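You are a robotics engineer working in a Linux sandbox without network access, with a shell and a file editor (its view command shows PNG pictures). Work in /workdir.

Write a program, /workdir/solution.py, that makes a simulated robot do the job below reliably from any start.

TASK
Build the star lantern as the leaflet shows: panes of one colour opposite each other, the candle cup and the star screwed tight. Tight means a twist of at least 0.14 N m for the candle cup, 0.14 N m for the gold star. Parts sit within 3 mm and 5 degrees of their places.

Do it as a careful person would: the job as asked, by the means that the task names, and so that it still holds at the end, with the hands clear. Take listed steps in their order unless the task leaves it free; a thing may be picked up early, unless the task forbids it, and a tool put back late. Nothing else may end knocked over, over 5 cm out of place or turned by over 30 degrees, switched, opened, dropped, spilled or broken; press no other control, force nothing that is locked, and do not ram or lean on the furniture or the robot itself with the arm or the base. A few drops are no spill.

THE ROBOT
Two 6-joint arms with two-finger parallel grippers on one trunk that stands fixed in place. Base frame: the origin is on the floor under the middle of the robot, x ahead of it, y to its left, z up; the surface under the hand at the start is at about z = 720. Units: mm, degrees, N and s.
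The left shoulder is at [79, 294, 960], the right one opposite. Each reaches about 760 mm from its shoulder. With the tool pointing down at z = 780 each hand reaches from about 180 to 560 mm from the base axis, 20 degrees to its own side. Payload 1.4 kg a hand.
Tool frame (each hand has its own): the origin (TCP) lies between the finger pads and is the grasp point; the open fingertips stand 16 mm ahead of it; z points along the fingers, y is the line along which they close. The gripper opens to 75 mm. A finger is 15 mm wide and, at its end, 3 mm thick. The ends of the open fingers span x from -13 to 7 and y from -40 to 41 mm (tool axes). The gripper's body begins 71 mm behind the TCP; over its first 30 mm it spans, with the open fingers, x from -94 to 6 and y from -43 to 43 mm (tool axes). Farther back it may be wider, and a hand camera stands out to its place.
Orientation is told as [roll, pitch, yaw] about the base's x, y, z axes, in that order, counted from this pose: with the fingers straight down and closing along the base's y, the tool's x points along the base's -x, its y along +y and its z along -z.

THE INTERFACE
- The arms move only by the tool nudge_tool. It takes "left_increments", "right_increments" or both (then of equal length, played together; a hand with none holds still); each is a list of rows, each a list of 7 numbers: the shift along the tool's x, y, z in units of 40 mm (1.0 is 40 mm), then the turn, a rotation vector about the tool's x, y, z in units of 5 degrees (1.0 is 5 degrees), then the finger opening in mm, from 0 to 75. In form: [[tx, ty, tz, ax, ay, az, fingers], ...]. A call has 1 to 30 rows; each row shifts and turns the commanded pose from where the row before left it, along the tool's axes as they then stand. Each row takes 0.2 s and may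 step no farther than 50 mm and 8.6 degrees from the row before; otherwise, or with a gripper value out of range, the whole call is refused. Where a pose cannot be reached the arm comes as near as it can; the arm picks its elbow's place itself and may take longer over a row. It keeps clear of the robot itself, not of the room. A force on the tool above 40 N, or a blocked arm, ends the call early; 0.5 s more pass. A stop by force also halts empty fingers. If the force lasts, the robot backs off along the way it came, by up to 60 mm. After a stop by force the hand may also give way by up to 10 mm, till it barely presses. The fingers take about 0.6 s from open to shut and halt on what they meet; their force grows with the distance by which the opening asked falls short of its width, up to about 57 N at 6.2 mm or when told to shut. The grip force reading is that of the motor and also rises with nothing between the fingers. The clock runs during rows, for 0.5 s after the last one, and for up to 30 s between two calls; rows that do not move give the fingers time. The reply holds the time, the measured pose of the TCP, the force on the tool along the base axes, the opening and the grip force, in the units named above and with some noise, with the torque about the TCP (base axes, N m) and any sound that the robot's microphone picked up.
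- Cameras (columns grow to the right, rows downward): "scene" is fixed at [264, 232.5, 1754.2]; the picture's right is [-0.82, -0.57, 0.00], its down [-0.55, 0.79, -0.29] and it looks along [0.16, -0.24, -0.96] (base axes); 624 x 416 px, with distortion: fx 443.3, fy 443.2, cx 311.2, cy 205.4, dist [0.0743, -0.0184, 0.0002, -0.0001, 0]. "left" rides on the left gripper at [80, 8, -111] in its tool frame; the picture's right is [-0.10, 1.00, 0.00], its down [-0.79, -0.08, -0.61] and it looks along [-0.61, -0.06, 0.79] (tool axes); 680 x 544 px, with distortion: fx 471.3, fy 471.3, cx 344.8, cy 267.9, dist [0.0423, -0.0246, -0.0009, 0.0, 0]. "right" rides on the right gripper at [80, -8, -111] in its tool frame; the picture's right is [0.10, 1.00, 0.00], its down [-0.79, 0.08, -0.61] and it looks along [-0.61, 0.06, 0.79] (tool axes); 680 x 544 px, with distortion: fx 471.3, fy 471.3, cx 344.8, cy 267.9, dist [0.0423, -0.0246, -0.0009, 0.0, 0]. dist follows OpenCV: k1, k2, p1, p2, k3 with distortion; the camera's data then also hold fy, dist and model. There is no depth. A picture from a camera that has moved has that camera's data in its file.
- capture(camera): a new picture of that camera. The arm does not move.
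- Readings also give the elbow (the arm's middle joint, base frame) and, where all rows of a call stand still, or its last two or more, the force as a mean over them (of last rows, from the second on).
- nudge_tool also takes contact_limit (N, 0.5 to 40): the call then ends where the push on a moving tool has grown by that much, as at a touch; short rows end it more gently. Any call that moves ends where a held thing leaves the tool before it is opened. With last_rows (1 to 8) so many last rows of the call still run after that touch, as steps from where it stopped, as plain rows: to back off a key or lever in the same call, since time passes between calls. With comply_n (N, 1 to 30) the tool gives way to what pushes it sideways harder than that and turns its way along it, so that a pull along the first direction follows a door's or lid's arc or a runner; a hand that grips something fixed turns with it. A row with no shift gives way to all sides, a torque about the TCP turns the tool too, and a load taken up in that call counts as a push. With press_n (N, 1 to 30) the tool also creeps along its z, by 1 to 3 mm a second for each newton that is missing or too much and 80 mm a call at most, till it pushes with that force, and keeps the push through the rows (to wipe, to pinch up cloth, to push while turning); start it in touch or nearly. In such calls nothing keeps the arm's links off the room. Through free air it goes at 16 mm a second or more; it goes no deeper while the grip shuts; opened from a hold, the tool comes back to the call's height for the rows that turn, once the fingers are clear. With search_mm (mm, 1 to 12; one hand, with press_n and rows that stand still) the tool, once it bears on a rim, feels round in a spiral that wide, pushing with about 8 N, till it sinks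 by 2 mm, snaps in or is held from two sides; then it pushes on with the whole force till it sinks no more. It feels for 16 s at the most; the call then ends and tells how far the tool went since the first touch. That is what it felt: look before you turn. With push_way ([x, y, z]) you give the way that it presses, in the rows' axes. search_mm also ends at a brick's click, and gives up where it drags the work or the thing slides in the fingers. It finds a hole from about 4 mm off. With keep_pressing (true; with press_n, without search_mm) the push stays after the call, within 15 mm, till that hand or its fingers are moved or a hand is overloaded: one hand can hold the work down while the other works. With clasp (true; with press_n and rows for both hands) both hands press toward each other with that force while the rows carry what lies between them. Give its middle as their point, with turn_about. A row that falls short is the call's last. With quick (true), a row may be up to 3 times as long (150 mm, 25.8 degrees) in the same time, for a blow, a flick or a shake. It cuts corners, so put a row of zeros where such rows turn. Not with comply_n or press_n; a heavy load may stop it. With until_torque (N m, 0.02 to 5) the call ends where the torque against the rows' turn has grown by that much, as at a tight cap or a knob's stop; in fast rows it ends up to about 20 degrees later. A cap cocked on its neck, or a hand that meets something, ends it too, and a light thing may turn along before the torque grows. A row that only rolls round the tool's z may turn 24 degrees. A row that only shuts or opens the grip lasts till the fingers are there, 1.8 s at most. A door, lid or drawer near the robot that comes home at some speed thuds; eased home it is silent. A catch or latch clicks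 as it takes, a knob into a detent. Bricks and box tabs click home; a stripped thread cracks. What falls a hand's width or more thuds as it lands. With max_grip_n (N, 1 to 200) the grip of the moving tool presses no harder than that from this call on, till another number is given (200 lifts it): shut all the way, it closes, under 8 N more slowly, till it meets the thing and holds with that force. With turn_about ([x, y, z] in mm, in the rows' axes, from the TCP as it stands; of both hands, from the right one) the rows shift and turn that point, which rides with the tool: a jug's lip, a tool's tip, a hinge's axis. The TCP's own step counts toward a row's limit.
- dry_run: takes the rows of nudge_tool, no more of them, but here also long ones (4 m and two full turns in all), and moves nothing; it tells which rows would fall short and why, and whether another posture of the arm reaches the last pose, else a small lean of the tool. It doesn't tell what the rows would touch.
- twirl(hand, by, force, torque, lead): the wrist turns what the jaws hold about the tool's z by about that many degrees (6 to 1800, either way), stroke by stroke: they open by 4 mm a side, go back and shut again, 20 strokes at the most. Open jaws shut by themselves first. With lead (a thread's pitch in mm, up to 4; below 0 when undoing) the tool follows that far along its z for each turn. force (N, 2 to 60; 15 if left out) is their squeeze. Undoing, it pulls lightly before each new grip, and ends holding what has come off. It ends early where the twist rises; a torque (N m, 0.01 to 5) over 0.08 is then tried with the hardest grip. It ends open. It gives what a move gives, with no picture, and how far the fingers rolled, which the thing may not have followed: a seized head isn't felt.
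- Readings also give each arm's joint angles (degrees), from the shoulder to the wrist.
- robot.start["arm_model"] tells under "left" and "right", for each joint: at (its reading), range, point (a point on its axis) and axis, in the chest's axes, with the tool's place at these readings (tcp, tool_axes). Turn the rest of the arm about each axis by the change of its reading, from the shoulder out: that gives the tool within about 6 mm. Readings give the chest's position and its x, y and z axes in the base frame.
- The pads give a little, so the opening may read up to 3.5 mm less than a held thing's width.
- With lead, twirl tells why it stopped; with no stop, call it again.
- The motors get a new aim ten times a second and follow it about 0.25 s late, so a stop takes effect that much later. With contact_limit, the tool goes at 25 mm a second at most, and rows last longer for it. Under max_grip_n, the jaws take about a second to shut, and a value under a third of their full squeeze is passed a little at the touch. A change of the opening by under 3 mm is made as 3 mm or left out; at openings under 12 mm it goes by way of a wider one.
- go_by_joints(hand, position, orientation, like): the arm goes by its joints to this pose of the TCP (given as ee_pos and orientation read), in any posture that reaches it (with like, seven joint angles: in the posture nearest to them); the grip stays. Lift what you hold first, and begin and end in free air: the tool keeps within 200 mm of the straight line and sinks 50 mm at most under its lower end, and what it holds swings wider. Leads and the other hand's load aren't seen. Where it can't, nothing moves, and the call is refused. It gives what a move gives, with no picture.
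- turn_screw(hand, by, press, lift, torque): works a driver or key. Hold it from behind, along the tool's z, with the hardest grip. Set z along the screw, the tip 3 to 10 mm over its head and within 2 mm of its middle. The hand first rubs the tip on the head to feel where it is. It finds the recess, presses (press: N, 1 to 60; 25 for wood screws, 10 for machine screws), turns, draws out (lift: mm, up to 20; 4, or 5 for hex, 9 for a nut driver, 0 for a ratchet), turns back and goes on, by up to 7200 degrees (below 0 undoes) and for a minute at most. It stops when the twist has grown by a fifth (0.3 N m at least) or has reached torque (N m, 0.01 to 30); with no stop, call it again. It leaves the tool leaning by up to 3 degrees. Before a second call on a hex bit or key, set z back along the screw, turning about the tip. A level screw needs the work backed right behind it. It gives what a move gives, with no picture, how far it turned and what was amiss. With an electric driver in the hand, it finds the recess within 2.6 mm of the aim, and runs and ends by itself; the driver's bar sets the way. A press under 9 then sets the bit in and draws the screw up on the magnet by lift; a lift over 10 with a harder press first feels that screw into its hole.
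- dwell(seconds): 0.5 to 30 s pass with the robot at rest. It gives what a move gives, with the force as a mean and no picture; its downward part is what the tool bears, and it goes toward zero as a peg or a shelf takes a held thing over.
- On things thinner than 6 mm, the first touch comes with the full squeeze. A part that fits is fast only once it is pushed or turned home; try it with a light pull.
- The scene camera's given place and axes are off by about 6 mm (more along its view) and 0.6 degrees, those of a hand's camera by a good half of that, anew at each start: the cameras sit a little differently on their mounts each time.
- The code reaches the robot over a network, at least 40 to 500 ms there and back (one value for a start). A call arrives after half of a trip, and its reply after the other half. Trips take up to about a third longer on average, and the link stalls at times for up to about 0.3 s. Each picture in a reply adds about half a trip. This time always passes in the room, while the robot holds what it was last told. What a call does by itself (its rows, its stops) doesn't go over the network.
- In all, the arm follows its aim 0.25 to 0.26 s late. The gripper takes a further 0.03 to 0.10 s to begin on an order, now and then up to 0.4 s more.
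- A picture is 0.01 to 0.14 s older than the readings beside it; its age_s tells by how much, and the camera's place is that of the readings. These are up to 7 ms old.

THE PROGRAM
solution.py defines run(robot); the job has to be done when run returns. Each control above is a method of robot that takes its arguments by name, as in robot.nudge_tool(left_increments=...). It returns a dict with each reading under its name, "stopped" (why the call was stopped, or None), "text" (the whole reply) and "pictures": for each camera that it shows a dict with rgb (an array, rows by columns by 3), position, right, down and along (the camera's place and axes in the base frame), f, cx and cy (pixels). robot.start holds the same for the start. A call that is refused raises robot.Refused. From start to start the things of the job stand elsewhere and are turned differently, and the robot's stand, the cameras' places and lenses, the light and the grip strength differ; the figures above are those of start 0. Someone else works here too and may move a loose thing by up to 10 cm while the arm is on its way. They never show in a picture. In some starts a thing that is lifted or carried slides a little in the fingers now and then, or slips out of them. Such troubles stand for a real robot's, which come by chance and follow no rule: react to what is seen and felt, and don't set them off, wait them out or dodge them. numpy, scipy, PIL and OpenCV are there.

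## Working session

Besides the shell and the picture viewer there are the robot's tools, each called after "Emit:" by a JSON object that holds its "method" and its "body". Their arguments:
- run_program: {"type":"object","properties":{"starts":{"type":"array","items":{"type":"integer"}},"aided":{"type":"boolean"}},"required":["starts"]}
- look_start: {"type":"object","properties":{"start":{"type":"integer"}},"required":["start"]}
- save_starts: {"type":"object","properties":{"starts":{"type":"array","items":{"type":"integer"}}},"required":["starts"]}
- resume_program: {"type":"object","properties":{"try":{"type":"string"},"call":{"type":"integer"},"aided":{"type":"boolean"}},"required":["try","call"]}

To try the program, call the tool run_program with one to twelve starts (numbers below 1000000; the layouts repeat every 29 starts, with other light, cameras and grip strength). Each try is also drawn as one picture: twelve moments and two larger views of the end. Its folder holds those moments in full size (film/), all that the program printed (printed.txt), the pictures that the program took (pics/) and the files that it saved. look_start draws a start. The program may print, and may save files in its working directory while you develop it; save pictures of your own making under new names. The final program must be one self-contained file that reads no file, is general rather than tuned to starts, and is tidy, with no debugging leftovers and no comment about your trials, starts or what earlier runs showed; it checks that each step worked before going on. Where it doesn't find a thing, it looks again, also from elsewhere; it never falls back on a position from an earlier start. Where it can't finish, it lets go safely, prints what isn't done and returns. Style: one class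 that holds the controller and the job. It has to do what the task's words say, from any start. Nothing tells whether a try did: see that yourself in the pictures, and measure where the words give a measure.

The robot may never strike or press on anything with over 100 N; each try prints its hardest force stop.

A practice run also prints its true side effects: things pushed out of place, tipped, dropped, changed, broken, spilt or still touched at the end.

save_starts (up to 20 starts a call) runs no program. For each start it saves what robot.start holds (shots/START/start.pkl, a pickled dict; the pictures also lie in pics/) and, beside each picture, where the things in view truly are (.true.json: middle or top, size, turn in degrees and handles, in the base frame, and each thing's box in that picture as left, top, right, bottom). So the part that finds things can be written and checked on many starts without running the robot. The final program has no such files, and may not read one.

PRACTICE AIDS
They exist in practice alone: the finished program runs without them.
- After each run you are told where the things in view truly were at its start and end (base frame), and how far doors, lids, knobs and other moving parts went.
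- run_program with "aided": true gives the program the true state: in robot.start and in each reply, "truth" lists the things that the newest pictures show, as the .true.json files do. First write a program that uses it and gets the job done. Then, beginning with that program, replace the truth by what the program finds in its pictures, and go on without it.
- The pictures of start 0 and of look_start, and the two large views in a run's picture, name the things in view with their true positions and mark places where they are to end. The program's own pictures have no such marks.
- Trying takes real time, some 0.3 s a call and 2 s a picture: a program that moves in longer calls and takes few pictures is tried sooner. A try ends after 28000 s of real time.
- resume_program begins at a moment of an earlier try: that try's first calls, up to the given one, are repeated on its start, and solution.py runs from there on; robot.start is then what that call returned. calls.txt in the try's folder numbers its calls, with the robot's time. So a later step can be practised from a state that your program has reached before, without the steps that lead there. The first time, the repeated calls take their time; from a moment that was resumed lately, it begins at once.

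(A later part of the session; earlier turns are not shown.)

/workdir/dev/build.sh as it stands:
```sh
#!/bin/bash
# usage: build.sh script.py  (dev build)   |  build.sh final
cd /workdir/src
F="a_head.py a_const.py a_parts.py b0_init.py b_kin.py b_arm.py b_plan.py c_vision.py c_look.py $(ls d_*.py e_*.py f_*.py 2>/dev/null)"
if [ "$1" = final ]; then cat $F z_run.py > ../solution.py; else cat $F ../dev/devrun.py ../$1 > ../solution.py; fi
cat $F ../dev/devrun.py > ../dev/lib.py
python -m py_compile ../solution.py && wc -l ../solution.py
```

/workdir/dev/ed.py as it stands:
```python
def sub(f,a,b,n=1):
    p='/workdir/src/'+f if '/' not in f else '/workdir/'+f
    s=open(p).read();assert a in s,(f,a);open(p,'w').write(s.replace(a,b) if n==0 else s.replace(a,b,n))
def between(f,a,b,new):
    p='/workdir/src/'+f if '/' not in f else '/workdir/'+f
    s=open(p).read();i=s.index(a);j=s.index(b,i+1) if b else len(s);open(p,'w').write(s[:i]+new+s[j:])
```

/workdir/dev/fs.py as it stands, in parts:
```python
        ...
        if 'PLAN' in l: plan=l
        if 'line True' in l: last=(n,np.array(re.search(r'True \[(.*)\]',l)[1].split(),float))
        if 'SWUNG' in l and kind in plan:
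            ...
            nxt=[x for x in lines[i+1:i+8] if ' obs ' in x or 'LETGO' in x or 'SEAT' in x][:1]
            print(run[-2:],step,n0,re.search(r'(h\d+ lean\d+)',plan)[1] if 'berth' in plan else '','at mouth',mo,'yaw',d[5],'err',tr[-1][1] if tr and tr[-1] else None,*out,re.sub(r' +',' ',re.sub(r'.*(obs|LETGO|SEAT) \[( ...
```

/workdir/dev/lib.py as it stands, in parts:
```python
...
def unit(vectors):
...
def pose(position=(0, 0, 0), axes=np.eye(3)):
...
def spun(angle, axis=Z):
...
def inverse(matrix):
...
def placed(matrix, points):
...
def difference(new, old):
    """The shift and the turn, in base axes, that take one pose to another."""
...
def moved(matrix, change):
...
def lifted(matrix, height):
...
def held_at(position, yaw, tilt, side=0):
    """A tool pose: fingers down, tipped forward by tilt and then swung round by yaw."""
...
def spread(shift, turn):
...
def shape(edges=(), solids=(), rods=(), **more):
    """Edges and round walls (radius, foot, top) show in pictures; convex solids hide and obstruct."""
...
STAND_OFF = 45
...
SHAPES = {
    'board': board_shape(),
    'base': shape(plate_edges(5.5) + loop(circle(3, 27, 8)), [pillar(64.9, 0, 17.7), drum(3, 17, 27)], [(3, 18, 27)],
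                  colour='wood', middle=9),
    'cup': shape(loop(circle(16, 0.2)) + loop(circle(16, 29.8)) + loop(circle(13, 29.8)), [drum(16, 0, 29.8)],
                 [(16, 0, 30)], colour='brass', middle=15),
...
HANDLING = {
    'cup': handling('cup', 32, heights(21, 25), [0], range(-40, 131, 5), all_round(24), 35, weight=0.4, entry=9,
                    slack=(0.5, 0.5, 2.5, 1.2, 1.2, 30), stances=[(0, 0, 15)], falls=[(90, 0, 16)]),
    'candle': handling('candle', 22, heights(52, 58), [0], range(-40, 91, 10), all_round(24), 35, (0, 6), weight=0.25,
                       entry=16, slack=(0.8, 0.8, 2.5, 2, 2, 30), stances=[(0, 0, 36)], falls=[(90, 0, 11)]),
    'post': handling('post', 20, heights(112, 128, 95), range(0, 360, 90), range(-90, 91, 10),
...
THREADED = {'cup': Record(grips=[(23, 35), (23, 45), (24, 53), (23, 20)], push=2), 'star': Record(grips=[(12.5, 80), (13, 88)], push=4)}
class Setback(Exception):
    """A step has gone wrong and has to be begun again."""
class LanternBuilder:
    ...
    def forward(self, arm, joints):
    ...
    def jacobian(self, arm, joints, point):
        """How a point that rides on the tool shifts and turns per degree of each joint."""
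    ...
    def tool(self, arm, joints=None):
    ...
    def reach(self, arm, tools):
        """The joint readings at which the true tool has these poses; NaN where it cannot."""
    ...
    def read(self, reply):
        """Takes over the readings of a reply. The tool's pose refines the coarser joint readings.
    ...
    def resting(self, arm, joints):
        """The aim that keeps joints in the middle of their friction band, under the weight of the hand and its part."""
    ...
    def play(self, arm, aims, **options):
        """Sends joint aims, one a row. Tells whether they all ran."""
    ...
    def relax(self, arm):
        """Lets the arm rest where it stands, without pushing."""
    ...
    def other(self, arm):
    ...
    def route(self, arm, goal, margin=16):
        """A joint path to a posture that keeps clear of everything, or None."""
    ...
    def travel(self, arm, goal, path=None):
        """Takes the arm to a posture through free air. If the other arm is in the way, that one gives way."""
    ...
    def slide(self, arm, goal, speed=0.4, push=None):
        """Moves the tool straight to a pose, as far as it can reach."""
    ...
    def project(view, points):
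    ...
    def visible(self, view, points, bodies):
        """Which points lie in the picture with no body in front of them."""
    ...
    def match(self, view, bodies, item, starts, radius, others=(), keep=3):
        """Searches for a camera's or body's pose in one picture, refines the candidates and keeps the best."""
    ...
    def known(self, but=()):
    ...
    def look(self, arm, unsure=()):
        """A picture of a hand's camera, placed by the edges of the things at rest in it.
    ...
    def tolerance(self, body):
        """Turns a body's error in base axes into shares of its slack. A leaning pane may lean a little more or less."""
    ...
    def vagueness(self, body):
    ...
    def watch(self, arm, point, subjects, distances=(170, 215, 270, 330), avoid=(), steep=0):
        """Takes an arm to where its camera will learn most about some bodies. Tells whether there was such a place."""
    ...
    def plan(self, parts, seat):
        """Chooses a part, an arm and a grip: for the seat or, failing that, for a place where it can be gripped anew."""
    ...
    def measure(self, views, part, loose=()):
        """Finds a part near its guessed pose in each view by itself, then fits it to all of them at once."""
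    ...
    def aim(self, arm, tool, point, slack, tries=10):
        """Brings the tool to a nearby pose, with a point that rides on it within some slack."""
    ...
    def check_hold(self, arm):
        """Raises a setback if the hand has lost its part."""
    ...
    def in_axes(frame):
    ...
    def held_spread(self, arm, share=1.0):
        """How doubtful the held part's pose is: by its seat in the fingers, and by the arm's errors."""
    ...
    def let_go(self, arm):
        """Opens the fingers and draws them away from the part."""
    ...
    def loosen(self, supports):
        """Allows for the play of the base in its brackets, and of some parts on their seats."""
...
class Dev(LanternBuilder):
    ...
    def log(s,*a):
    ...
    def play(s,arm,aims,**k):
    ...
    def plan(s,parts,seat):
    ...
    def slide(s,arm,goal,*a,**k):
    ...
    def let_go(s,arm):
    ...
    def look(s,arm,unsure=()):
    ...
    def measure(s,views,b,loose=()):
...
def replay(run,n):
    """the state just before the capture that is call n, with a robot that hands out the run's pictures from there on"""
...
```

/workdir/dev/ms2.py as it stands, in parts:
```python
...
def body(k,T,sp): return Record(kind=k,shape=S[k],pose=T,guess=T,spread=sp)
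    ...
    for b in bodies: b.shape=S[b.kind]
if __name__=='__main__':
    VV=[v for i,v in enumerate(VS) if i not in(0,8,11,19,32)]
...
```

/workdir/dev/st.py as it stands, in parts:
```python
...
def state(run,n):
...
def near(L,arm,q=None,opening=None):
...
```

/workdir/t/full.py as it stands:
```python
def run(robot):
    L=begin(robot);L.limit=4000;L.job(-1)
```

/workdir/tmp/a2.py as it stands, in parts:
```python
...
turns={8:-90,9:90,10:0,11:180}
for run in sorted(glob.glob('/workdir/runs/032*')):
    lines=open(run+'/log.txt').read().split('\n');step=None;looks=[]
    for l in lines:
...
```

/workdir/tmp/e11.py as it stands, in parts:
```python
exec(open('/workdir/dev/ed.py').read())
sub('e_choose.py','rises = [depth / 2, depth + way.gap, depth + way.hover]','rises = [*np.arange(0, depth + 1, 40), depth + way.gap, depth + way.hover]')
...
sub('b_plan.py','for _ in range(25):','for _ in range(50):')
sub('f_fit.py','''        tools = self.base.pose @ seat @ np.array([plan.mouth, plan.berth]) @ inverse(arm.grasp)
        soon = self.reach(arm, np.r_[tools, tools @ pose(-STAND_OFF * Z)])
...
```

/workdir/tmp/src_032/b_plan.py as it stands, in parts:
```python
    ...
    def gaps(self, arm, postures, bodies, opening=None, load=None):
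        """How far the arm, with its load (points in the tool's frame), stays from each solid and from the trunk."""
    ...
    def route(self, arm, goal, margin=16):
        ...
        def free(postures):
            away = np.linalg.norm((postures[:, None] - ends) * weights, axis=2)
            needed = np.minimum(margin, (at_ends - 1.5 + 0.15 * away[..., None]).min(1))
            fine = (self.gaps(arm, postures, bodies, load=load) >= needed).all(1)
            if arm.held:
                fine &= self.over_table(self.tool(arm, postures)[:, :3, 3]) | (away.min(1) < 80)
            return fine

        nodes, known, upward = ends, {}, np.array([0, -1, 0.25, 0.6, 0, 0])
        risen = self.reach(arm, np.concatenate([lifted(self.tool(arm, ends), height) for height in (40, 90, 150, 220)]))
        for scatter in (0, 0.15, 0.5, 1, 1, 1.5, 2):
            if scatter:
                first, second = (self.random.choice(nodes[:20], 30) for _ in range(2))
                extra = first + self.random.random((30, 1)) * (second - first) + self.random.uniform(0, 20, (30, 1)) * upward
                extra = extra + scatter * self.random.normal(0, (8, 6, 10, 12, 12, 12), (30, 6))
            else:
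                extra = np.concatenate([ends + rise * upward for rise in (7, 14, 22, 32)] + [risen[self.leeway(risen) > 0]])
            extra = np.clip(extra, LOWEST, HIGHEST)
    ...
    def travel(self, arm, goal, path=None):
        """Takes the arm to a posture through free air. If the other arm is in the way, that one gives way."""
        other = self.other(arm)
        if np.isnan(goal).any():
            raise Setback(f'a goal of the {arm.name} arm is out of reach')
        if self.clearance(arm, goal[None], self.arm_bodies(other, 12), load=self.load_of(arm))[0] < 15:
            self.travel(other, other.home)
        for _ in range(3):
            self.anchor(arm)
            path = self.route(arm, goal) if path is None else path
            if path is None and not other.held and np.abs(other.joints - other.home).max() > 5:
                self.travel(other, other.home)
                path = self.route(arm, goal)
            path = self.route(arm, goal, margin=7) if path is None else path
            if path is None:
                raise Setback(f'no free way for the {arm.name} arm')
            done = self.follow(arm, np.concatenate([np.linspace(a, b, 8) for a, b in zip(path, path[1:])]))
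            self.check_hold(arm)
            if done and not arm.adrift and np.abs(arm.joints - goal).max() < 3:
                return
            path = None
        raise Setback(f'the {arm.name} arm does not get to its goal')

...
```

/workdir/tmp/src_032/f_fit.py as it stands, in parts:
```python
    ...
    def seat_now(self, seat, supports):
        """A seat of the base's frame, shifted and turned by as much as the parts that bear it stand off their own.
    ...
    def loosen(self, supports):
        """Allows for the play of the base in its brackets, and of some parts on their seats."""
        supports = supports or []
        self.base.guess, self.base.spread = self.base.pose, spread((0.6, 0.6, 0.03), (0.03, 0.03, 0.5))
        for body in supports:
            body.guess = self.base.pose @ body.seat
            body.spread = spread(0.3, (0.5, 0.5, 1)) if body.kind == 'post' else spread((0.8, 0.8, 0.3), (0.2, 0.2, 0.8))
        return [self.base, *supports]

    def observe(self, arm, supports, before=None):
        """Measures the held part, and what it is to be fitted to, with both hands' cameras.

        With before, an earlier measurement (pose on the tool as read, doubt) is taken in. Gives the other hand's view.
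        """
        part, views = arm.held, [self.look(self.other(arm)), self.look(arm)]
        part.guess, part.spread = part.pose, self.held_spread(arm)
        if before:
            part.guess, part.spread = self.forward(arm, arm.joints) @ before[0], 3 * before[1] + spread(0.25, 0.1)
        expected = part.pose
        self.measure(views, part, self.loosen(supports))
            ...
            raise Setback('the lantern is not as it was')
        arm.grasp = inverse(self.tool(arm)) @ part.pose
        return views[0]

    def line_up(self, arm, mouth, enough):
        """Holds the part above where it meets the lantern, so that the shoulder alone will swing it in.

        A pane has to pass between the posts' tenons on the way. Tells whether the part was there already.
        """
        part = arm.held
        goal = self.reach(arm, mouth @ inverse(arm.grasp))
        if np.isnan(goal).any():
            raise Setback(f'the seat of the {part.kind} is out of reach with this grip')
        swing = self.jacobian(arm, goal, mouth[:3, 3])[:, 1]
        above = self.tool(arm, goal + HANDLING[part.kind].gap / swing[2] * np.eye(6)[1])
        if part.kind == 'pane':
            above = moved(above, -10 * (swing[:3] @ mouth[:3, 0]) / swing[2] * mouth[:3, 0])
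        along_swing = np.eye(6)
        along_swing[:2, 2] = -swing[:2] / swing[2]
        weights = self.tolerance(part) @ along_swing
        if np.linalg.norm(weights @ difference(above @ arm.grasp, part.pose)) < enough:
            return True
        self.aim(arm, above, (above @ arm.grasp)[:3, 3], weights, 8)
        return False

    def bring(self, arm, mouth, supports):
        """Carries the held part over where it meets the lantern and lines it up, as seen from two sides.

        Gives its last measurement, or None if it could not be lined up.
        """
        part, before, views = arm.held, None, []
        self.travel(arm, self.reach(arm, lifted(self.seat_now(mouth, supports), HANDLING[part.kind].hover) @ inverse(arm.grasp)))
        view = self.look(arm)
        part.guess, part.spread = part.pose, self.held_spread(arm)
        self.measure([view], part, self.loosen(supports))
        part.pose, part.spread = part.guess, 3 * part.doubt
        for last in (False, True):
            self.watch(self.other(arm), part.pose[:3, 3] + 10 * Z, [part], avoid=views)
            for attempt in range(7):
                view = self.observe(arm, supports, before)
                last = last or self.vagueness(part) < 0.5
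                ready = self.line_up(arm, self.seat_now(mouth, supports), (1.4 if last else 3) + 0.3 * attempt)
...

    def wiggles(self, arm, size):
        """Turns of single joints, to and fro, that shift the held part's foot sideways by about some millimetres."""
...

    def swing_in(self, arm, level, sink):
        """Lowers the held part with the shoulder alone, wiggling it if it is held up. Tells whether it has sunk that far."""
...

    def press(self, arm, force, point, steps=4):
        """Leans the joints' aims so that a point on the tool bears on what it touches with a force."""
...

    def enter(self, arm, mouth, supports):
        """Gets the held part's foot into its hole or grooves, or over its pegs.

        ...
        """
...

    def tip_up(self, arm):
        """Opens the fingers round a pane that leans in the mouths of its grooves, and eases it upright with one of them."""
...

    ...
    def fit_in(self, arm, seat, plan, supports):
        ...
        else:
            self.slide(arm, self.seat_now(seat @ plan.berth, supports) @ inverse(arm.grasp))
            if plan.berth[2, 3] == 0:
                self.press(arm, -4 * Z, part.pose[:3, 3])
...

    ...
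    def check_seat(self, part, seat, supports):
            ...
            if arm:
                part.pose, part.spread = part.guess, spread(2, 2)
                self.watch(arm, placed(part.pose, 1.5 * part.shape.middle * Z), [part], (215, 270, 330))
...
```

```bash
cd /workdir; python dev/fs.py '032_start*' pane | grep -v "lean0" | sed -E 's/ +/ /g; s/\[ /[/g; s/at mouth//' | cut -c1-190
```

```text
29 8 578 h128 lean8  [0.6 0.2] yaw -0.03 err [-0.3 0.2 -0.1] [0.4 0.3 -2.1] [3.5 2.4 -2.1] [3.9 4.1 -2.2] obs 5.43 4.54 0.16
29 8 639 h128 lean8  [-0.1 -0.9] yaw 0.3 err [-0.8 -0.2 0. ] [-0.2 -0.8 -1.2] [0.2 0.1 -1.8] [3.8 3.2 -1.4] obs 3.98 3.38 1.02
29 8 732 h128 lean8  [-0.0 -0.9] yaw 0.04 err [-1.6 -1.4 1.1] [0.6 -0.7 -15.7] obs 0.5 -1.3 -14.51
30 8 602 h128 lean20  [0.4 -0.9] yaw 0.15 err [-0.2 0.2 -0.8] [0.3 -1.0 -0.8] [0.7 -0.5 -6.5] obs 0.34 -0.45 -4.45
31 8 683 h128 lean8  [0.1 -0.3] yaw -0.17 err [-1. -0.3 -0.6] [-0.1 -0.2 0.1] [-2.6 -0.3 -4.5] obs -3.52 -0.38 -1.96
32 8 586 h128 lean8  [-0.2 -0.3] yaw -0.04 err [0.1 -0.1 -0.8] [-0.8 -0.4 -6.1] obs -0.67 -0.7 -4.67
33 8 654 h128 lean20  [0.5 -1.2] yaw 0.16 err [-1.3 -0. -0.8] [-0.5 -1.3 -6.2] obs -0.65 -0.42 -4.27
39 8 799 h128 lean32  [0.4 -0.4] yaw 0.31 err [0.3 -0.5 -1. ] [1.0 -0.3 -2.2] [4.1 0.2 -2.3] [6.5 0.9 -1.7] obs 7.46 0.73 -0.96
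39 8 858 h128 lean32  [0.1 0.6] yaw 0.05 err [-0.3 -1.4 -1.4] [0.7 0.7 -2.4] [3.5 1.2 -2.5] [7.2 2.2 -2.3] obs 8.03 1.73 -1.13
39 8 896 h128 lean32  [0.4 -0.8] yaw 0.02 err [-0.8 -1.2 -1.2] [1.0 -0.6 -2.5] [3.5 -0.1 -2.9] obs 3.71 -0.24 -1.61
39 8 936 h128 lean32  [0.8 0.4] yaw -0.18 err [0. -1.8 -1. ] [0.8 0.4 -2.4] [3.8 1.0 -3.1] obs 3.97 0.86 -1.7
39 8 992 h128 lean32  [0.1 1.2] yaw -0.17 err [-0.5 -1.6 -0.1] [0.5 1.3 0.8] [6.4 2.6 -1.3] [7.9 3.0 -1.1] obs 7.88 3.16 0.21
39 8 1030 h128 lean32  [0.4 -0.1] yaw -0.17 err [0. -2.5 -0.7] [1.3 0.0 -2.7] [4.8 0.6 -2.1] [7.1 1.0 -2.0] obs 7.63 1.1 -0.93
39 8 1070 h128 lean32  [0.2 0.4] yaw 0.07 err [-0.4 -2.3 -0.7] [0.5 0.7 -2.9] [4.3 1.3 -2.6] [7.9 1.9 -2.5] obs 8.73 1.75 -0.97
39 8 1104 h128 lean32  [0.6 0.0] yaw 0.2 err [-0.8 -2.8 -1.1] [1.2 0.5 -2.4] [5.3 1.6 -2.5] [6.7 1.8 -2.7] obs 7.41 1. -1.14
39 8 1148 h128 lean32  [0.2 0.2] yaw -0.15 err [-0.1 -1.9 -1.1] [2.4 0.9 0.7] [5.4 1.8 -1.7] [6.9 2.7 -1.8] obs 7.93 2.15 -0.21
39 8 1199 h128 lean32  [0.6 0.1] yaw -0.23 err [-0.7 -2.6 -0.6] [2.3 0.5 -2.5] [6.4 1.1 -2.2] [7.5 1.3 -2.3] obs 8.01 1.16 -0.77
39 8 1237 h128 lean32  [0.0 0.4] yaw 0.06 err [-0.9 -2.2 -1.2] [2.1 0.8 1.4] [4.5 1.5 -0.9] [6.7 2.4 -1.4] obs 7.49 2.14 -0.1
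39 8 1292 h128 lean32  [0.7 -0.3] yaw -0.2 err [-0.6 -3.4 -1. ] [1.1 -0.1 -2.5] [5.4 0.5 -2.3] [7.4 0.9 -1.9] obs 8.07 0.9 -0.92
39 8 1338 h128 lean32  [0.1 -0.4] yaw 0.02 err [-0.9 -3.6 -0.3] [0.5 -0.4 -0.4] [3.9 0.2 -2.4] [6.2 0.5 -2.6] obs 6.89 0.7 -1.18
39 8 1394 h128 lean32  [0.3 -0.1] yaw 0.21 err [-0.7 -3.5 -0.7] [1.2 0.0 -2.4] [5.0 0.6 -3.1] obs 5.15 0.76 -1.84
39 8 1430 h128 lean32  [0.3 0.4] yaw 0.16 err [-0.9 -3.3 -0.3] [2.1 0.7 -3.0] obs 2.32 0.72 -1.64
39 9 1499 h128 lean16  [-0.3 0.1] yaw -0.2 err [-1.5 -2.3 -0.7] [2.3 0.7 0.9] [7.9 3.1 1.2] [10.0 4.4 1.5] obs 10.4 5.52 2.38
39 9 1535 h128 lean16  [-0.1 0.1] yaw -0.07 err [1.7 -3.1 -1. ] [3.0 0.6 1.0] [7.0 1.5 0.6] [10.1 2.9 0.4] obs 11.28 2.55 1.07
39 9 1575 h128 lean16  [0.5 0.3] yaw -0.31 err [-1. -2.2 -0.4] [2.3 0.6 -0.7] [6.7 1.6 -0.6] [2.1 5.3 -7.7] obs 2.41 5.45 -8.27
40 8 646 h128 lean20  [0.3 0.2] yaw 0.04 err [-1.2 0. 0.1] [-0.5 0.3 -6.6] obs -0.82 0.19 -4.55
50 8 753 h128 lean24  [-0.1 -0.3] yaw -0.11 err [-0.6 1.2 -0.6] [-0.2 -0.2 0.3] [2.8 0.8 0.1] [6.2 1.9 0.1] obs 6.53 2.86 1.53
50 8 799 h128 lean24  [0.7 0.6] yaw 0.21 err [-0.4 0.2 -0.6] [0.3 0.5 -4.9] obs -0.11 0.52 -3.79
50 9 869 h128 lean8  [0.5 -1.0] yaw 0.1 err [-1.2 2.5 0.2] [0.3 -1.0 -4.8] obs -0.05 -0.27 -4.28
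55 8 652 h128 lean24  [0.5 0.2] yaw -0.41 err [-1.1 0.7 -0.3] [0.6 0.6 -5.5] obs 0.39 0.46 -3.74
55 9 741 h128 lean8  [-0.1 -0.0] yaw -0.16 err [-1.3 0.5 -0.3] [0.4 0.0 -0.8] [2.5 4.8 -1.5] [7.1 8.5 -1.5] obs 7.86 8.99 -0.21
55 9 779 h128 lean8  [0.1 -0.8] yaw 0.4 err [-0.6 -0.3 0.1] [0.4 -0.8 -4.8] obs 0.74 -1.86 -5.81
57 8 844 h128 lean24  [0.5 -1.0] yaw -0.54 err [-1. 0.4 -0.5] [-0.0 -1.0 -5.0] obs 0.34 -0.92 -3.81
57 9 898 h128 lean8  [0.6 -0.5] yaw -0.45 err [-0.6 -0.3 -0.3] [2.5 -0.3 0.3] [4.9 5.2 -0.3] [10.0 6.8 -0.3] obs 10.59 7.42 0.83
57 9 935 h128 lean8  [0.3 0.1] yaw -0.49 err [-0.4 -0.7 -1. ] [0.6 0.8 -0.2] [5.2 5.9 -0.5] [9.6 7.5 -0.4] obs 10.5 8.44 0.73
57 9 976 h128 lean8  [0.5 -0.3] yaw -0.38 err [-1.1 -1.6 -0.4] [1.2 1.6 -1.8] [5.3 3.2 -1.2] [9.0 7.2 -1.6] obs 10.09 6.21 -3.02
57 9 1034 h128 lean8  [0.6 -0.4] yaw -0.41 err [-0.3 0.4 -0.6] [0.9 -0.5 -0.0] [5.7 4.6 -0.6] [8.2 7.2 -0.9] obs 8.28 8.28 0.84
57 9 1065 h128 lean8  [0.1 -0.6] yaw 0.15 err [-0.9 -0.6 -0.5] [-0.2 -0.3 -0.6] [3.2 4.0 -1.1] [9.6 6.4 -0.9] obs 10.56 5.61 -1.02
57 9 1107 h128 lean8  [0.2 0.6] yaw -0.03 err [-1.4 -1.4 -0.7] [0.7 0.9 -0.2] [4.1 5.6 -0.7] [7.2 8.2 -0.9] obs 7.85 9.23 0.56
57 9 1139 h128 lean8  [0.2 -0.0] yaw 0.15 err [-0.5 -1.3 -0.4] [0.4 -0.0 -0.2] [3.2 5.4 -0.9] [9.2 6.6 -0.7] obs 10.14 5.59 -1.
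57 9 1172 h128 lean8  [-0.1 -0.3] yaw -0.24 err [-0.7 -2.6 -0.3] [0.9 1.0 -1.1] [3.6 2.8 -1.1] [5.2 6.1 -1.5] obs 5.98 5.21 -1.88
57 9 1216 h128 lean8  [0.2 0.3] yaw -0.1 err [-1.3 0.6 0.4] [0.0 0.5 -0.8] [3.8 3.4 -1.1] [6.0 6.4 -1.3] obs 7. 5.61 -1.35
57 9 1249 h128 lean8  [-0.2 0.2] yaw 0.33 err [-1.1 0.8 -0.3] [0.6 0.8 -0.6] [5.1 4.3 -0.9] [9.3 6.3 -0.9] obs 10.18 5.76 -0.91
57 9 1283 h128 lean8  [-0.0 0.4] yaw 0.11 err [-1. -1.5 -1.3] [0.1 0.4 0.1] [3.7 5.7 -0.5] [6.8 8.5 -0.6] obs 7.81 9.36 0.58
57 9 1324 h128 lean8  [0.2 -0.1] yaw 0.43 err [-1.5 0.7 0.5] [0.4 -0.1 -0.6] [2.8 4.4 -1.1] [7.7 6.7 -1.2] obs 8.89 6.51 -1.19
57 9 1364 h128 lean8  [0.5 -0.4] yaw -0.14 err [-1.1 -1.3 -0.4] [1.0 -0.2 -0.4] [3.2 4.7 -0.9] [8.3 6.7 -0.7] obs 8.89 7.68 0.45
57 9 1404 h128 lean8  [-0.3 -0.2] yaw 0.06 err [-1. -1.3 -0.9] [0.7 0.9 0.1] [5.1 3.4 0.1] [6.0 6.0 -0.4] obs 6.12 6.87 0.99
57 9 1475 h128 lean8  [0.3 -0.1] yaw -0.54 err [-0.7 -1.4 -0.9] [-0.1 -0.2 -0.6] [3.9 4.8 -1.2] [6.7 6.6 -1.0] obs 7.42 7.37 0.36
57 9 1514 h128 lean8  [0.4 0.7] yaw -0.35 err [-0.4 -1. -1. ] [0.5 2.3 -0.2] [4.0 5.2 -0.4] [10.0 7.5 0.1] obs 10.62 8.64 0.87
57 9 1538 h128 lean8  [0.1 -0.1] yaw -0.5 err [-0.3 -1.4 -0.5] [-0.1 -0.0 -0.2] [2.4 4.6 -0.6] [9.0 6.5 -0.3] obs 9.98 7.2 0.95
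57 9 1572 h128 lean8  [0.8 -0.2] yaw -0.01 err [-0.7 -3. -0.2] [-0.2 -0.3 -1.2] [3.5 5.1 -1.5] [6.1 8.1 -1.8] obs 6.67 7.11 -2.14
57 9 1607 h128 lean8  [-0.3 0.7] yaw 0.16 err [-0.7 -0.6 -0.1] [-0.7 0.9 -0.8] [4.9 6.2 -0.6] [3.9 9.7 -1.6] obs 4.23 10.81 0.22
57 9 1682 h128 lean8  [-0.2 -1.0] yaw -0.19 err [-1. -1.1 -0.4] [-0.1 -1.0 -0.6] [5.5 5.0 -0.5] [7.3 6.3 -0.6] obs 8.13 7.49 0.57
57 9 1720 h128 lean8  [-0.2 -0.0] yaw 0.26 err [-1. -1.3 -0.4] [-0.4 0.1 -0.5] [2.7 5.0 -0.9] [6.8 7.3 -0.6] obs 7.43 8.13 0.59
57 9 1761 h128 lean8  [0.6 -1.8] yaw -0.11 err [-0.7 -0.6 -0.6] [0.0 -1.3 -1.0] [2.4 4.0 -1.5] [7.6 4.5 -1.3] obs 8.3 5.14 0.43
57 9 1802 h128 lean8  [0.2 0.0] yaw -0.24 err [-0.5 -0.7 -1. ] [0.3 0.1 -0.3] [2.9 5.3 -1.1] [7.5 8.2 -0.9] obs 8.38 8.85 0.43
57 9 1838 h128 lean8  [0.1 -0.5] yaw -0.25 err [-0.4 -1.1 -0. ] [-0.2 2.2 -0.2] [6.1 5.9 -0.5] [8.8 7.3 -0.7] obs 9.95 8.04 0.84
57 9 1888 h128 lean8  [-0.3 0.2] yaw -0.23 err [-0.8 -0.5 0.2] [-0.6 0.4 -0.8] [3.4 5.7 -1.0] [8.8 6.7 -0.4] obs 9.56 7.31 0.7
57 9 1923 h128 lean8  [0.1 0.0] yaw 0.17 err [-0.3 -1.6 -0.2] [0.1 0.8 -0.7] [2.7 5.0 -1.2] [7.8 7.1 -1.0] obs 8.11 7.91 0.12
57 9 1964 h128 lean8  [-0.4 -0.1] yaw 0.32 err [-1.3 -0.3 0.4] [-0.5 -0.1 -0.8] [5.8 3.9 -1.0] [6.9 5.3 -0.8] obs 7.98 4.73 -1.47
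57 9 2004 h128 lean8  [0.1 -0.1] yaw -0.17 err [-0.4 -0.5 -0.2] [0.3 0.2 -0.9] [2.9 4.0 -1.3] [6.9 6.2 -1.3] obs 8.18 5.4 -1.84
57 9 2051 h128 lean8  [0.2 0.6] yaw 0.11 err [-1.3 -0.4 -1. ] [0.1 0.6 -0.3] [4.0 5.3 -0.5] [8.1 7.7 -0.2] obs 8.34 8.52 0.92
57 9 2117 h128 lean8  [0.0 -1.5] yaw 0.17 err [-0.9 -0.3 -0.4] [-0.3 -1.2 -0.6] [2.8 3.5 -1.2] [5.5 5.6 -1.5] obs 6.25 6.3 0.19
57 9 2153 h128 lean8  [0.1 0.1] yaw -0.15 err [-0.7 -0.2 -1. ] [-0.9 1.3 -0.5] [3.5 4.3 -0.7] [8.9 6.1 -0.5] obs 9.57 7.36 1.
57 9 2187 h128 lean8  [0.2 -1.0] yaw -0.04 err [-1.1 -0.5 -0.2] [0.3 -1.3 -0.6] [3.1 3.3 -1.3] [6.2 5.7 -1.2] obs 6.78 6.61 0.31
57 9 2219 h128 lean8  [0.4 0.5] yaw -0.29 err [-1. -0.9 -0.8] [-0.0 0.8 -0.1] [2.9 5.0 -0.7] [9.3 6.9 -0.2] obs 10. 8.03 0.9
57 9 2249 h128 lean8  [-0.3 -0.2] yaw 0.23 err [-0.6 -1.2 0. ] [0.0 0.0 -0.4] [1.8 4.1 -1.2] [8.6 6.1 -0.9] obs 9.57 5.49 -0.62
57 9 2287 h128 lean8  [0.1 -0.7] yaw 0.25 err [-1. -1.1 -0.2] [-0.3 -0.6 -0.8] [5.1 4.8 -1.3] [8.7 5.9 -1.0] obs 9.84 5.2 -0.98
```

```bash
cd /workdir; cat > tmp/r.py <<'E'
exec(open('/workdir/dev/st.py').read())
for run in ('032_start29','032_start31','032_start32'):
    L=state(run,'step8');arm=L.arms[1]
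    for g,t in (((15,0,119),70),((0,0,112),75)):
      for pane in [p for p in L.panes if p.colour=='red']:
        q=L.reach(arm,pane.pose@held_at(g,0,t)@pose(-STAND_OFF*Z))
        if np.isnan(q).any(): continue
        for w in (75,19):
            arm.width=w;t0=time.process_time()
            r=[[L.route(arm,q,m) is not None for _ in range(5)] for m in (16,7)]
            print(run[-2:],g,t,w,q.round(),near(L,arm,q)[:3],np.sum(r,1),'%.1fs'%((time.process_time()-t0)/10))
E
python tmp/r.py | sed 's/np.float64//g'
```

```text
29 (15, 0, 119) 70 75 [  22.0    5.0   75.0 -153.0  -21.0  -11.0] [('pane', (5.0)), ('trunk', (18.6)), ('board', (30.0))] [5 5] 0.1s
29 (15, 0, 119) 70 19 [  22.0    5.0   75.0 -153.0  -21.0  -11.0] [('pane', (8.0)), ('trunk', (18.6)), ('pane', (28.8))] [1 5] 0.3s
29 (15, 0, 119) 70 75 [  -7.0    3.0   78.0 -155.0    6.0   -1.0] [('pane', (5.0)), ('pane', (8.1)), ('trunk', (14.6))] [5 5] 0.2s
29 (15, 0, 119) 70 19 [  -7.0    3.0   78.0 -155.0    6.0   -1.0] [('pane', (8.0)), ('trunk', (14.6)), ('pane', (28.8))] [1 5] 0.3s
31 (15, 0, 119) 70 75 [  20.0    5.0   76.0 -154.0  -16.0  -11.0] [('trunk', (3.5)), ('pane', (5.0)), ('board', (30.0))] [3 5] 0.6s
31 (15, 0, 119) 70 19 [  20.0    5.0   76.0 -154.0  -16.0  -11.0] [('trunk', (3.5)), ('pane', (8.0)), ('pane', (28.8))] [1 4] 0.6s
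31 (15, 0, 119) 70 75 [ -10.0    4.0   78.0 -156.0   12.0   -1.0] [('trunk', (0.1)), ('pane', (5.0)), ('pane', (8.0))] [2 1] 0.8s
31 (15, 0, 119) 70 19 [ -10.0    4.0   78.0 -156.0   12.0   -1.0] [('trunk', (0.1)), ('pane', (8.0)), ('pane', (28.8))] [2 4] 0.6s
32 (15, 0, 119) 70 75 [  34.0    7.0   70.0 -148.0  -33.0  -14.0] [('pane', (5.0)), ('trunk', (29.1)), ('board', (30.0))] [5 5] 0.0s
32 (15, 0, 119) 70 19 [  34.0    7.0   70.0 -148.0  -33.0  -14.0] [('pane', (8.0)), ('pane', (28.7)), ('trunk', (29.1))] [3 5] 0.2s
32 (15, 0, 119) 70 75 [   8.0    1.0   79.0 -154.0   -8.0   -4.0] [('pane', (5.0)), ('pane', (8.1)), ('trunk', (15.7))] [5 5] 0.2s
32 (15, 0, 119) 70 19 [   8.0    1.0   79.0 -154.0   -8.0   -4.0] [('pane', (8.0)), ('trunk', (15.7)), ('pane', (28.7))] [2 5] 0.3s
32 (0, 0, 112) 75 75 [  38.0   15.0   76.0 -167.0  -37.0  -13.0] [('pane', (6.4)), ('trunk', (12.9)), ('board', (30.0))] [1 5] 0.3s
32 (0, 0, 112) 75 19 [  38.0   15.0   76.0 -167.0  -37.0  -13.0] [('pane', (8.0)), ('trunk', (12.9)), ('board', (30.0))] [0 4] 0.6s
```

```bash
cd /workdir; python - <<'E'
exec(open('/workdir/dev/ed.py').read())
sub('b_plan.py',"""            fine = (self.gaps(""","""            needed[:, -1] = at_ends[:, -1].min() - 4
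            fine = (self.gaps(""")
sub('b_plan.py',"for height in (40, 90, 150, 220)]","for height in (20, 45, 90, 150, 220)]")
sub('b_plan.py',"""            path = self.route(arm, goal, margin=7) if path is None else path
""","""            for margin in (7, 7, 3):
                path = self.route(arm, goal, margin) if path is None else path
""")
E
dev/build.sh t/full.py;python tmp/r.py | sed 's/np.float64//g' | awk '{print $1,$(NF-2),$(NF-1),$NF}' | tr '\n' ';'
```

```text
2166 ../solution.py
29 [5 5] 0.0s;29 [3 5] 0.5s;29 [4 5] 0.3s;29 [2 5] 0.4s;31 [4 5] 0.6s;31 [2 3] 0.8s;31 [4 4] 0.7s;31 [2 5] 0.7s;32 [5 5] 0.0s;32 [4 5] 0.3s;32 [5 5] 0.1s;32 [2 5] 0.3s;32 [4 5] 0.3s;32 [0 5] 0.5s;
```

```bash
cd /workdir; cat > tmp/g.py <<'E'
exec(open('/workdir/dev/st.py').read())
def faces_seen(s,view,post):
    out=np.full(4,np.nan);inf=[]
    grid=np.stack(np.meshgrid(-9.9,[-7,-5,-1.2,0,1.2,5,7],np.arange(22,136,6),indexing='ij'),-1)[0]
    for k in range(4):
        face=post.pose@spun(90*k);pts=placed(face,grid)
        sight=view.pose[:3,3]-pts[3,9];dist=np.linalg.norm(sight)
        across=-(sight@face[:3,0])/dist*view.focal[0]/dist
        shown=s.visible(view,pts.reshape(-1,3),s.known()).reshape(7,-1).all(0)
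        if shown.sum()<5 or across<0.5: continue
        px=s.project(view,pts[:,shown]).astype(np.float32)
        v=np.log(cv2.remap(view.image,px,None,cv2.INTER_LINEAR).sum(2)+20)
        flank=np.minimum(v[:2].mean(0),v[5:].mean(0))
        out[k]=np.median(flank-v[2:5].min(0));inf.append(across)
    return out,inf
if __name__=='__main__':
  rows=[]
  for run in sorted(glob.glob('/workdir/runs/032*')):
    lines=open(run+'/log.txt').read().split('\n');step=None;looks=[]
    for l in lines:
        m=re.match(r'\[(\d+) ',l)
        if not m: continue
        n=int(m[1])
        if ' STEP ' in l: step=int(l.split()[3])
        if ' look ' in l: looks.append((n,l.split()[3]))
        if 'SEAT post' in l or ('line True' in l and 4<=step<=7):
            try: L=replay(run,looks[-2][0])
            except Exception: continue
            L.log=lambda *a:0;arms={a.name:a for a in L.arms}
            held=[a for a in L.arms if a.held]
            try:
              if held:
                post=held[0].held;views=[L.look(arms[x[1]]) for x in looks[-2:]];post.guess,post.spread=post.pose,L.held_spread(held[0]);L.measure(views,post,L.loosen([]))
              else:
                post=min([p for p in L.posts if p.seat is None and p.pose is not None],key=lambda p:np.linalg.norm((p.pose-L.base.pose)[:2,3]));views=[L.look(arms[x[1]],[post]) for x in looks[-2:]];post.guess,post.spread=post.pose,spread(1.5,1);L.measure(views,post,L.loosen([]))
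            except AssertionError: continue
            for v in views:
                e,a=faces_seen(L,v,post);rows.append((run[-2:],step,n,bool(held),v.name,post.score,e,a))
  pickle.dump(rows,open('/workdir/tmp/g.pkl','wb'))
E
time python tmp/g.py; python - <<'E'
import pickle,numpy as np
R=pickle.load(open('/workdir/tmp/g.pkl','rb'))
g=[];p=[]
for r in R:
    for k,a in zip(np.flatnonzero(np.isfinite(r[6])),r[7]): (g if k in(0,3) else p).append((round(r[6][k],2),round(a,1),r[0],r[1],r[2],r[4][0],int(k),round(r[5],2)))
f=lambda x:' '.join(str(y) for y in x)
print(len(g),len(p));print('groove',np.percentile([x[0] for x in g],[0,2,5,10,25,50,90]).round(2));print('plain',np.percentile([x[0] for x in p],[0,10,50,90,95,98,100]).round(2))
for x in sorted(g)[:14]: print('G',f(x))
for x in sorted(p)[-14:]: print('P',f(x))
E
```

```text
155 99
groove [-0.41  0.57  0.78  0.88  1.1   1.32  2.02]
plain [-0.22 -0.04 -0.01  0.    0.01  0.06  1.01]
G -0.41 1.4 39 6 636 l 0 0.37
G 0.0 1.0 40 4 401 l 0 0.54
G 0.51 0.5 54 5 528 r 3 0.79
G 0.57 0.5 54 5 517 r 3 0.8
G 0.62 0.6 54 6 610 l 0 0.75
G 0.66 0.6 54 6 599 l 0 0.71
G 0.72 0.5 55 5 442 l 3 0.82
G 0.75 0.6 54 6 572 l 0 0.78
G 0.79 0.5 29 7 518 r 3 0.81
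G 0.79 0.5 30 4 347 l 0 0.78
G 0.79 1.5 32 5 399 r 0 0.62
G 0.81 0.5 29 7 507 r 3 0.78
G 0.83 2.8 32 6 449 l 0 0.76
G 0.84 0.5 30 5 442 l 3 0.73
P 0.0 2.7 33 7 609 r 2 0.63
P 0.0 2.7 40 7 592 r 2 0.72
P 0.0 2.8 54 6 610 r 1 0.75
P -0.0 2.8 57 6 516 r 1 0.72
P 0.0 2.9 39 6 636 r 1 0.37
P -0.0 3.8 39 6 621 r 1 0.77
P 0.01 1.3 50 6 549 r 2 0.77
P 0.01 1.9 33 7 597 l 1 0.54
P 0.01 3.8 54 6 572 r 1 0.78
P 0.01 3.8 54 6 591 r 1 0.74
P 0.01 3.8 54 6 599 r 1 0.71
P 0.02 3.8 54 6 560 r 1 0.81
P 0.91 1.5 57 7 798 l 1 0.72
P 1.01 1.5 57 7 787 l 1 0.8
real	2m16.005s
user	2m15.653s
sys	0m0.408s
```

```bash
cd /workdir; python - <<'E'
exec(open('/workdir/dev/ed.py').read())
sub('f_fit.py',"""        self.base.guess, self.base.spread = self.base.pose, spread((0.6, 0.6, 0.03), (0.03, 0.03, 0.5))
""","""        self.base.guess = moved(self.board.pose, np.clip(difference(self.base.pose, self.board.pose), -1.2, 1.2))
        self.base.spread = spread((0.6, 0.6, 0.03), (0.03, 0.03, 0.5))
""")
between('f_fit.py','''        arm.grasp = inverse(self.tool(arm)) @ part.pose
        return views[0]
''','''    def wiggles(self, arm, size):''','''        arm.grasp = inverse(self.tool(arm)) @ part.pose
        if part.kind == 'post' and part.pose[:3, 0] @ expected[:3, 0] < 0.7:
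            raise Setback('the grooves of the post face another way')
        return views[0]

    def over_mouth(self, arm, mouth, gap):
        """The tool pose from which the shoulder alone swings the held part into a mouth, and the weights of a miss there.

        A pane's swing leads between the posts' tenons first.
        """
        goal = self.reach(arm, mouth @ inverse(arm.grasp))
        if np.isnan(goal).any():
            raise Setback(f'the seat of the {arm.held.kind} is out of reach with this grip')
        swing = self.jacobian(arm, goal, mouth[:3, 3])[:, 1]
        above, along_swing = self.tool(arm, goal + gap / swing[2] * np.eye(6)[1]), np.eye(6)
        along_swing[:2, 2] = -swing[:2] / swing[2]
        if arm.held.kind == 'pane':
            above = moved(above, (along_swing[:3, 2] @ mouth[:3, 0]) * (gap - 8) * mouth[:3, 0])
        return above, self.tolerance(arm.held) @ along_swing

    def line_up(self, arm, mouth, supports, before, gap, enough=1.4):
        """Measures the held part and corrects it in turn, till it is ready to swing in. Gives the last measurement."""
        part = arm.held
        for attempt in range(7):
            view = self.observe(arm, supports, before)
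            above, weights = self.over_mouth(arm, self.seat_now(mouth, supports), gap)
            miss = np.linalg.norm(weights @ difference(above @ arm.grasp, part.pose)) - 0.3 * attempt
            if miss < enough or attempt == 6:
                return Record(grasp=inverse(self.forward(arm, arm.joints)) @ part.pose, doubt=part.doubt, view=view,
                              ready=miss < enough)
            self.aim(arm, above, (above @ arm.grasp)[:3, 3], weights, 8)

    def bring(self, arm, mouth, supports):
        """Carries the held part over where it meets the lantern and lines it up, as seen from two sides."""
        part, way, before = arm.held, HANDLING[arm.held.kind], None
        self.travel(arm, self.reach(arm, lifted(self.seat_now(mouth, supports), way.hover) @ inverse(arm.grasp)))
        view = self.look(arm)
        part.guess, part.spread = part.pose, self.held_spread(arm)
        self.measure([view], part, self.loosen(supports))
        part.pose = part.guess
        for enough in (3, 1.4):
            if before is None or self.vagueness(part) > 0.5:
                part.spread = 3 * part.doubt
                watched = self.watch(self.other(arm), part.pose[:3, 3] + 10 * Z, [part], avoid=[before.view] if before else [])
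                if not (watched or before or supports is None):
                    raise Setback(f'there is no place to watch the {part.kind} from')
            before = self.line_up(arm, mouth, supports, before, way.gap, enough)
        if part.kind == 'pane' and before.ready:
            self.swing(arm, part.pose[2, 3] - self.seat_now(mouth, supports)[2, 3] - 6)
        return before

''')
between('f_fit.py','''    def swing_in(self, arm, level, sink):''','''    def press(self''','''    def swing(self, arm, depth, more=(), level=None):
        """Lowers the held part with the shoulder alone. Till it is below some level, it then goes on by more (depth, wiggle)."""
        part, shoulder = arm.held, np.eye(6)[1]
        rate = -self.jacobian(arm, arm.joints, part.pose[:3, 3])[2, 1]
        start, band = self.resting(arm, arm.joints), self.band(arm, arm.joints)[1]
        turn = 0.8 * band
        for beyond, size in ((0, 0), *more):
            turns = np.linspace(turn, band + (depth + beyond) / rate, 3 if size else 2 + int(abs(depth) / 3))
            aims = [start + turn * shoulder for turn in turns]
            self.play(arm, aims + [aims[-1] + wiggle for wiggle in (self.wiggles(arm, size) if size else (0, 0))])
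            self.check_hold(arm)
            turn = turns[-1]
            if more and part.pose[2, 3] < level:
                return

''')
between('f_fit.py','''    def enter(self, arm, mouth, supports):''','''    def tip_up(self''','''    def swing_in(self, arm, mouth, supports, before):
        """Swings the lined up part down. Tells whether its foot has gone into its hole or grooves, or over its pegs.

        A part that goes in deep tells by the readings; with a leaning pane or a thread it takes a look. A pane is not
        wiggled, as the loose posts would only follow it.
        """
        part, level, lean = arm.held, self.seat_now(mouth, supports)[2, 3], np.arccos(min(mouth[2, 2], 1))
        depth, shallow, felt, seen = part.pose[2, 3] - level, lean > 0.05 or part.kind in THREADED, 0, 2.2
        if part.kind == 'pane' and supports:
            dip = min((4.1 - 2.9 * np.cos(lean)) / np.tan(lean + 0.01) - 1.45 * np.sin(lean), 4)
            felt, seen = 0.8 * dip, 0.75 * dip - 0.85
            self.swing(arm, depth + 7.5)
        else:
            self.swing(arm, depth + (6 if shallow else 8), ((3, 2.5), (7, 4.5)), level - (4.5 if shallow else 6))
        if level - part.pose[2, 3] > 6 and not shallow:
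            return True
        if level - part.pose[2, 3] < felt:
            return False
        try:
            self.observe(arm, supports, before, spread(0.8, 0.4))
        except Setback:
            return False
        off = (part.pose - self.seat_now(mouth, supports))[:3, 3]
        return off[2] < -seen and abs(off @ mouth[:3, 0]) < 2.5 and abs(off @ mouth[:3, 1]) < 3.5

    def enter(self, arm, mouth, supports):
        """Gets the held part's foot in. Where it is held up, it is lifted and tried again a little to one side."""
        part, way = arm.held, HANDLING[arm.held.kind]
        for sides in ((0, 0.5, -0.6), (0, -0.6, 0.8), (0, 1.3, -1.3)):
            before = self.bring(arm, mouth, supports)
            for number, side in enumerate(sides * int(before.ready)):
                if number or part.kind == 'pane':
                    aside = pose(side * unit(np.cross(Z, (self.base.pose @ mouth)[:3, 0]))) @ mouth
                    before = self.line_up(arm, aside, supports, before, min(way.gap, 7))
                if before.ready and self.swing_in(arm, mouth, supports, before):
                    return
                self.rise(arm, self.seat_now(mouth, supports)[2, 3] + 8)
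                before.doubt = before.doubt + spread(0.4, 0.2)
            self.rise(arm, self.seat_now(mouth, supports)[2, 3] + way.hover)
        raise Setback(f'the {part.kind} does not go in')

    def rise(self, arm, level):
        self.relax(arm)
        self.slide(arm, lifted(self.tool(arm), level - arm.held.pose[2, 3]))

    def lower(self, arm, berth, supports):
        """Lowers the held part from its mouth to where it is let go. On a long way down it is set right at times."""
        part, goal = arm.held, berth @ inverse(arm.grasp)
        height = part.pose[2, 3] - berth[2, 3]
        for rise in np.arange(height - 18, 12, -28):
            self.slide(arm, lifted(goal, rise))
            weights = np.diag([1, 0.8, 0.15, 1, 1, 0.8]) @ self.in_axes(berth)
            self.aim(arm, lifted(goal, rise), part.pose[:3, 3], weights, 3)
        self.slide(arm, goal)
        if part.kind == 'pane' and (part.pose[2, 3] > berth[2, 3] + 7 or supports and self.splayed(arm, supports)):
            for rise in np.linspace(0, height + 30, 5)[1:]:
                self.slide(arm, lifted(goal, rise))
            raise Setback('the pane has left its grooves')

    def splayed(self, arm, posts):
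        """Whether two posts are forced apart by the pane between them."""
        views, tops = [self.look(self.other(arm), posts)], []
        for post in posts:
            probe = Record(**{**vars(post), 'guess': post.pose, 'spread': spread(0.3, (2.5, 2.5, 1.5)), 'riders': []})
            self.things.remove(post)
            self.measure(views, probe)
            self.things.append(post)
            tops.append(placed((probe if probe.score > 0.55 else post).pose, 142 * Z))
        return np.linalg.norm(tops[0] - tops[1]) > 106

''')
between('f_fit.py','''        else:
            self.slide(arm, self.seat_now(seat @ plan.berth''',None,'''        else:
            self.lower(arm, self.seat_now(seat @ plan.berth, supports), supports)
            if plan.berth[2, 3] == 0:
                self.press(arm, -4 * Z, part.pose[:3, 3])
            self.let_go(arm)
        arm.soon = []
        self.check_seat(arm, part, seat @ plan.turn, supports)

    def sits(self, part, seat, supports, views):
        """Whether some views show a part in its place, within the play of its seat, and what bears it unshaken."""
        part.pose = part.guess = lifted(self.seat_now(seat, supports), 4 * (part.kind in THREADED and part.seat is None))
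        part.spread = spread((1, 1, 2), (0.7, 0.7, 15 if part.kind == 'star' else 3))
        self.measure(views, part, self.loosen(supports))
        off = np.abs(difference(part.pose, part.guess))
        return (part.score > 0.45 and part.marks > 20 and off[:3].max() < 2.5 and off[3:5 + (part.kind == 'post')].max() < 4
                and all(body.score > 0.42 for body in supports if body.marks > 50))

    def check_seat(self, arm, part, seat, supports):
        """Looks whether a part that has been let go sits in its place. If so, it belongs to the lantern from now on."""
        part.shape, part.pose = SHAPES.get('seated ' + part.kind, part.shape), self.seat_now(seat, supports)
        views, used = [self.look(each, [part]) for each in self.arms], []
        for watcher in [arm, self.other(arm)] * 2 + [None]:
            if self.sits(part, seat, supports, views):
                part.seat, part.carrier, part.firm = seat, self.base, True
                self.base.riders.append(part)
                return
            if watcher:
                measured, part.pose, part.spread = part.pose, part.guess, spread(2, 2)
                self.watch(watcher, placed(part.pose, 1.5 * part.shape.middle * Z), [part], (215, 270, 330), used, 1.5)
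                views = [self.look(watcher, [part])]
                used += views
        part.shape, part.firm = SHAPES[part.kind], False
        raise Setback(f'the {part.kind} is not on its seat')
''')
sub('f_fit.py',"measured, part.pose, part.spread = part.pose, part.guess, spread(2, 2)","part.pose, part.spread = part.guess, spread(2, 2)")
sub('f_fit.py','''    def observe(self, arm, supports, before=None):''','''    def observe(self, arm, supports, before, shaken=0):''')
sub('f_fit.py','''        With before, an earlier measurement (pose on the tool as read, doubt) is taken in. Gives the other hand's view.''','''        An earlier measurement is taken in, if there is one. Gives the other hand's view.''')
sub('f_fit.py','''            part.guess, part.spread = self.forward(arm, arm.joints) @ before[0], 3 * before[1] + spread(0.25, 0.1)''','''            part.guess = self.forward(arm, arm.joints) @ before.grasp
            part.spread = 3 * (before.doubt + shaken) + spread(0.25, 0.1)''')
E
```

```text
(no output)
```

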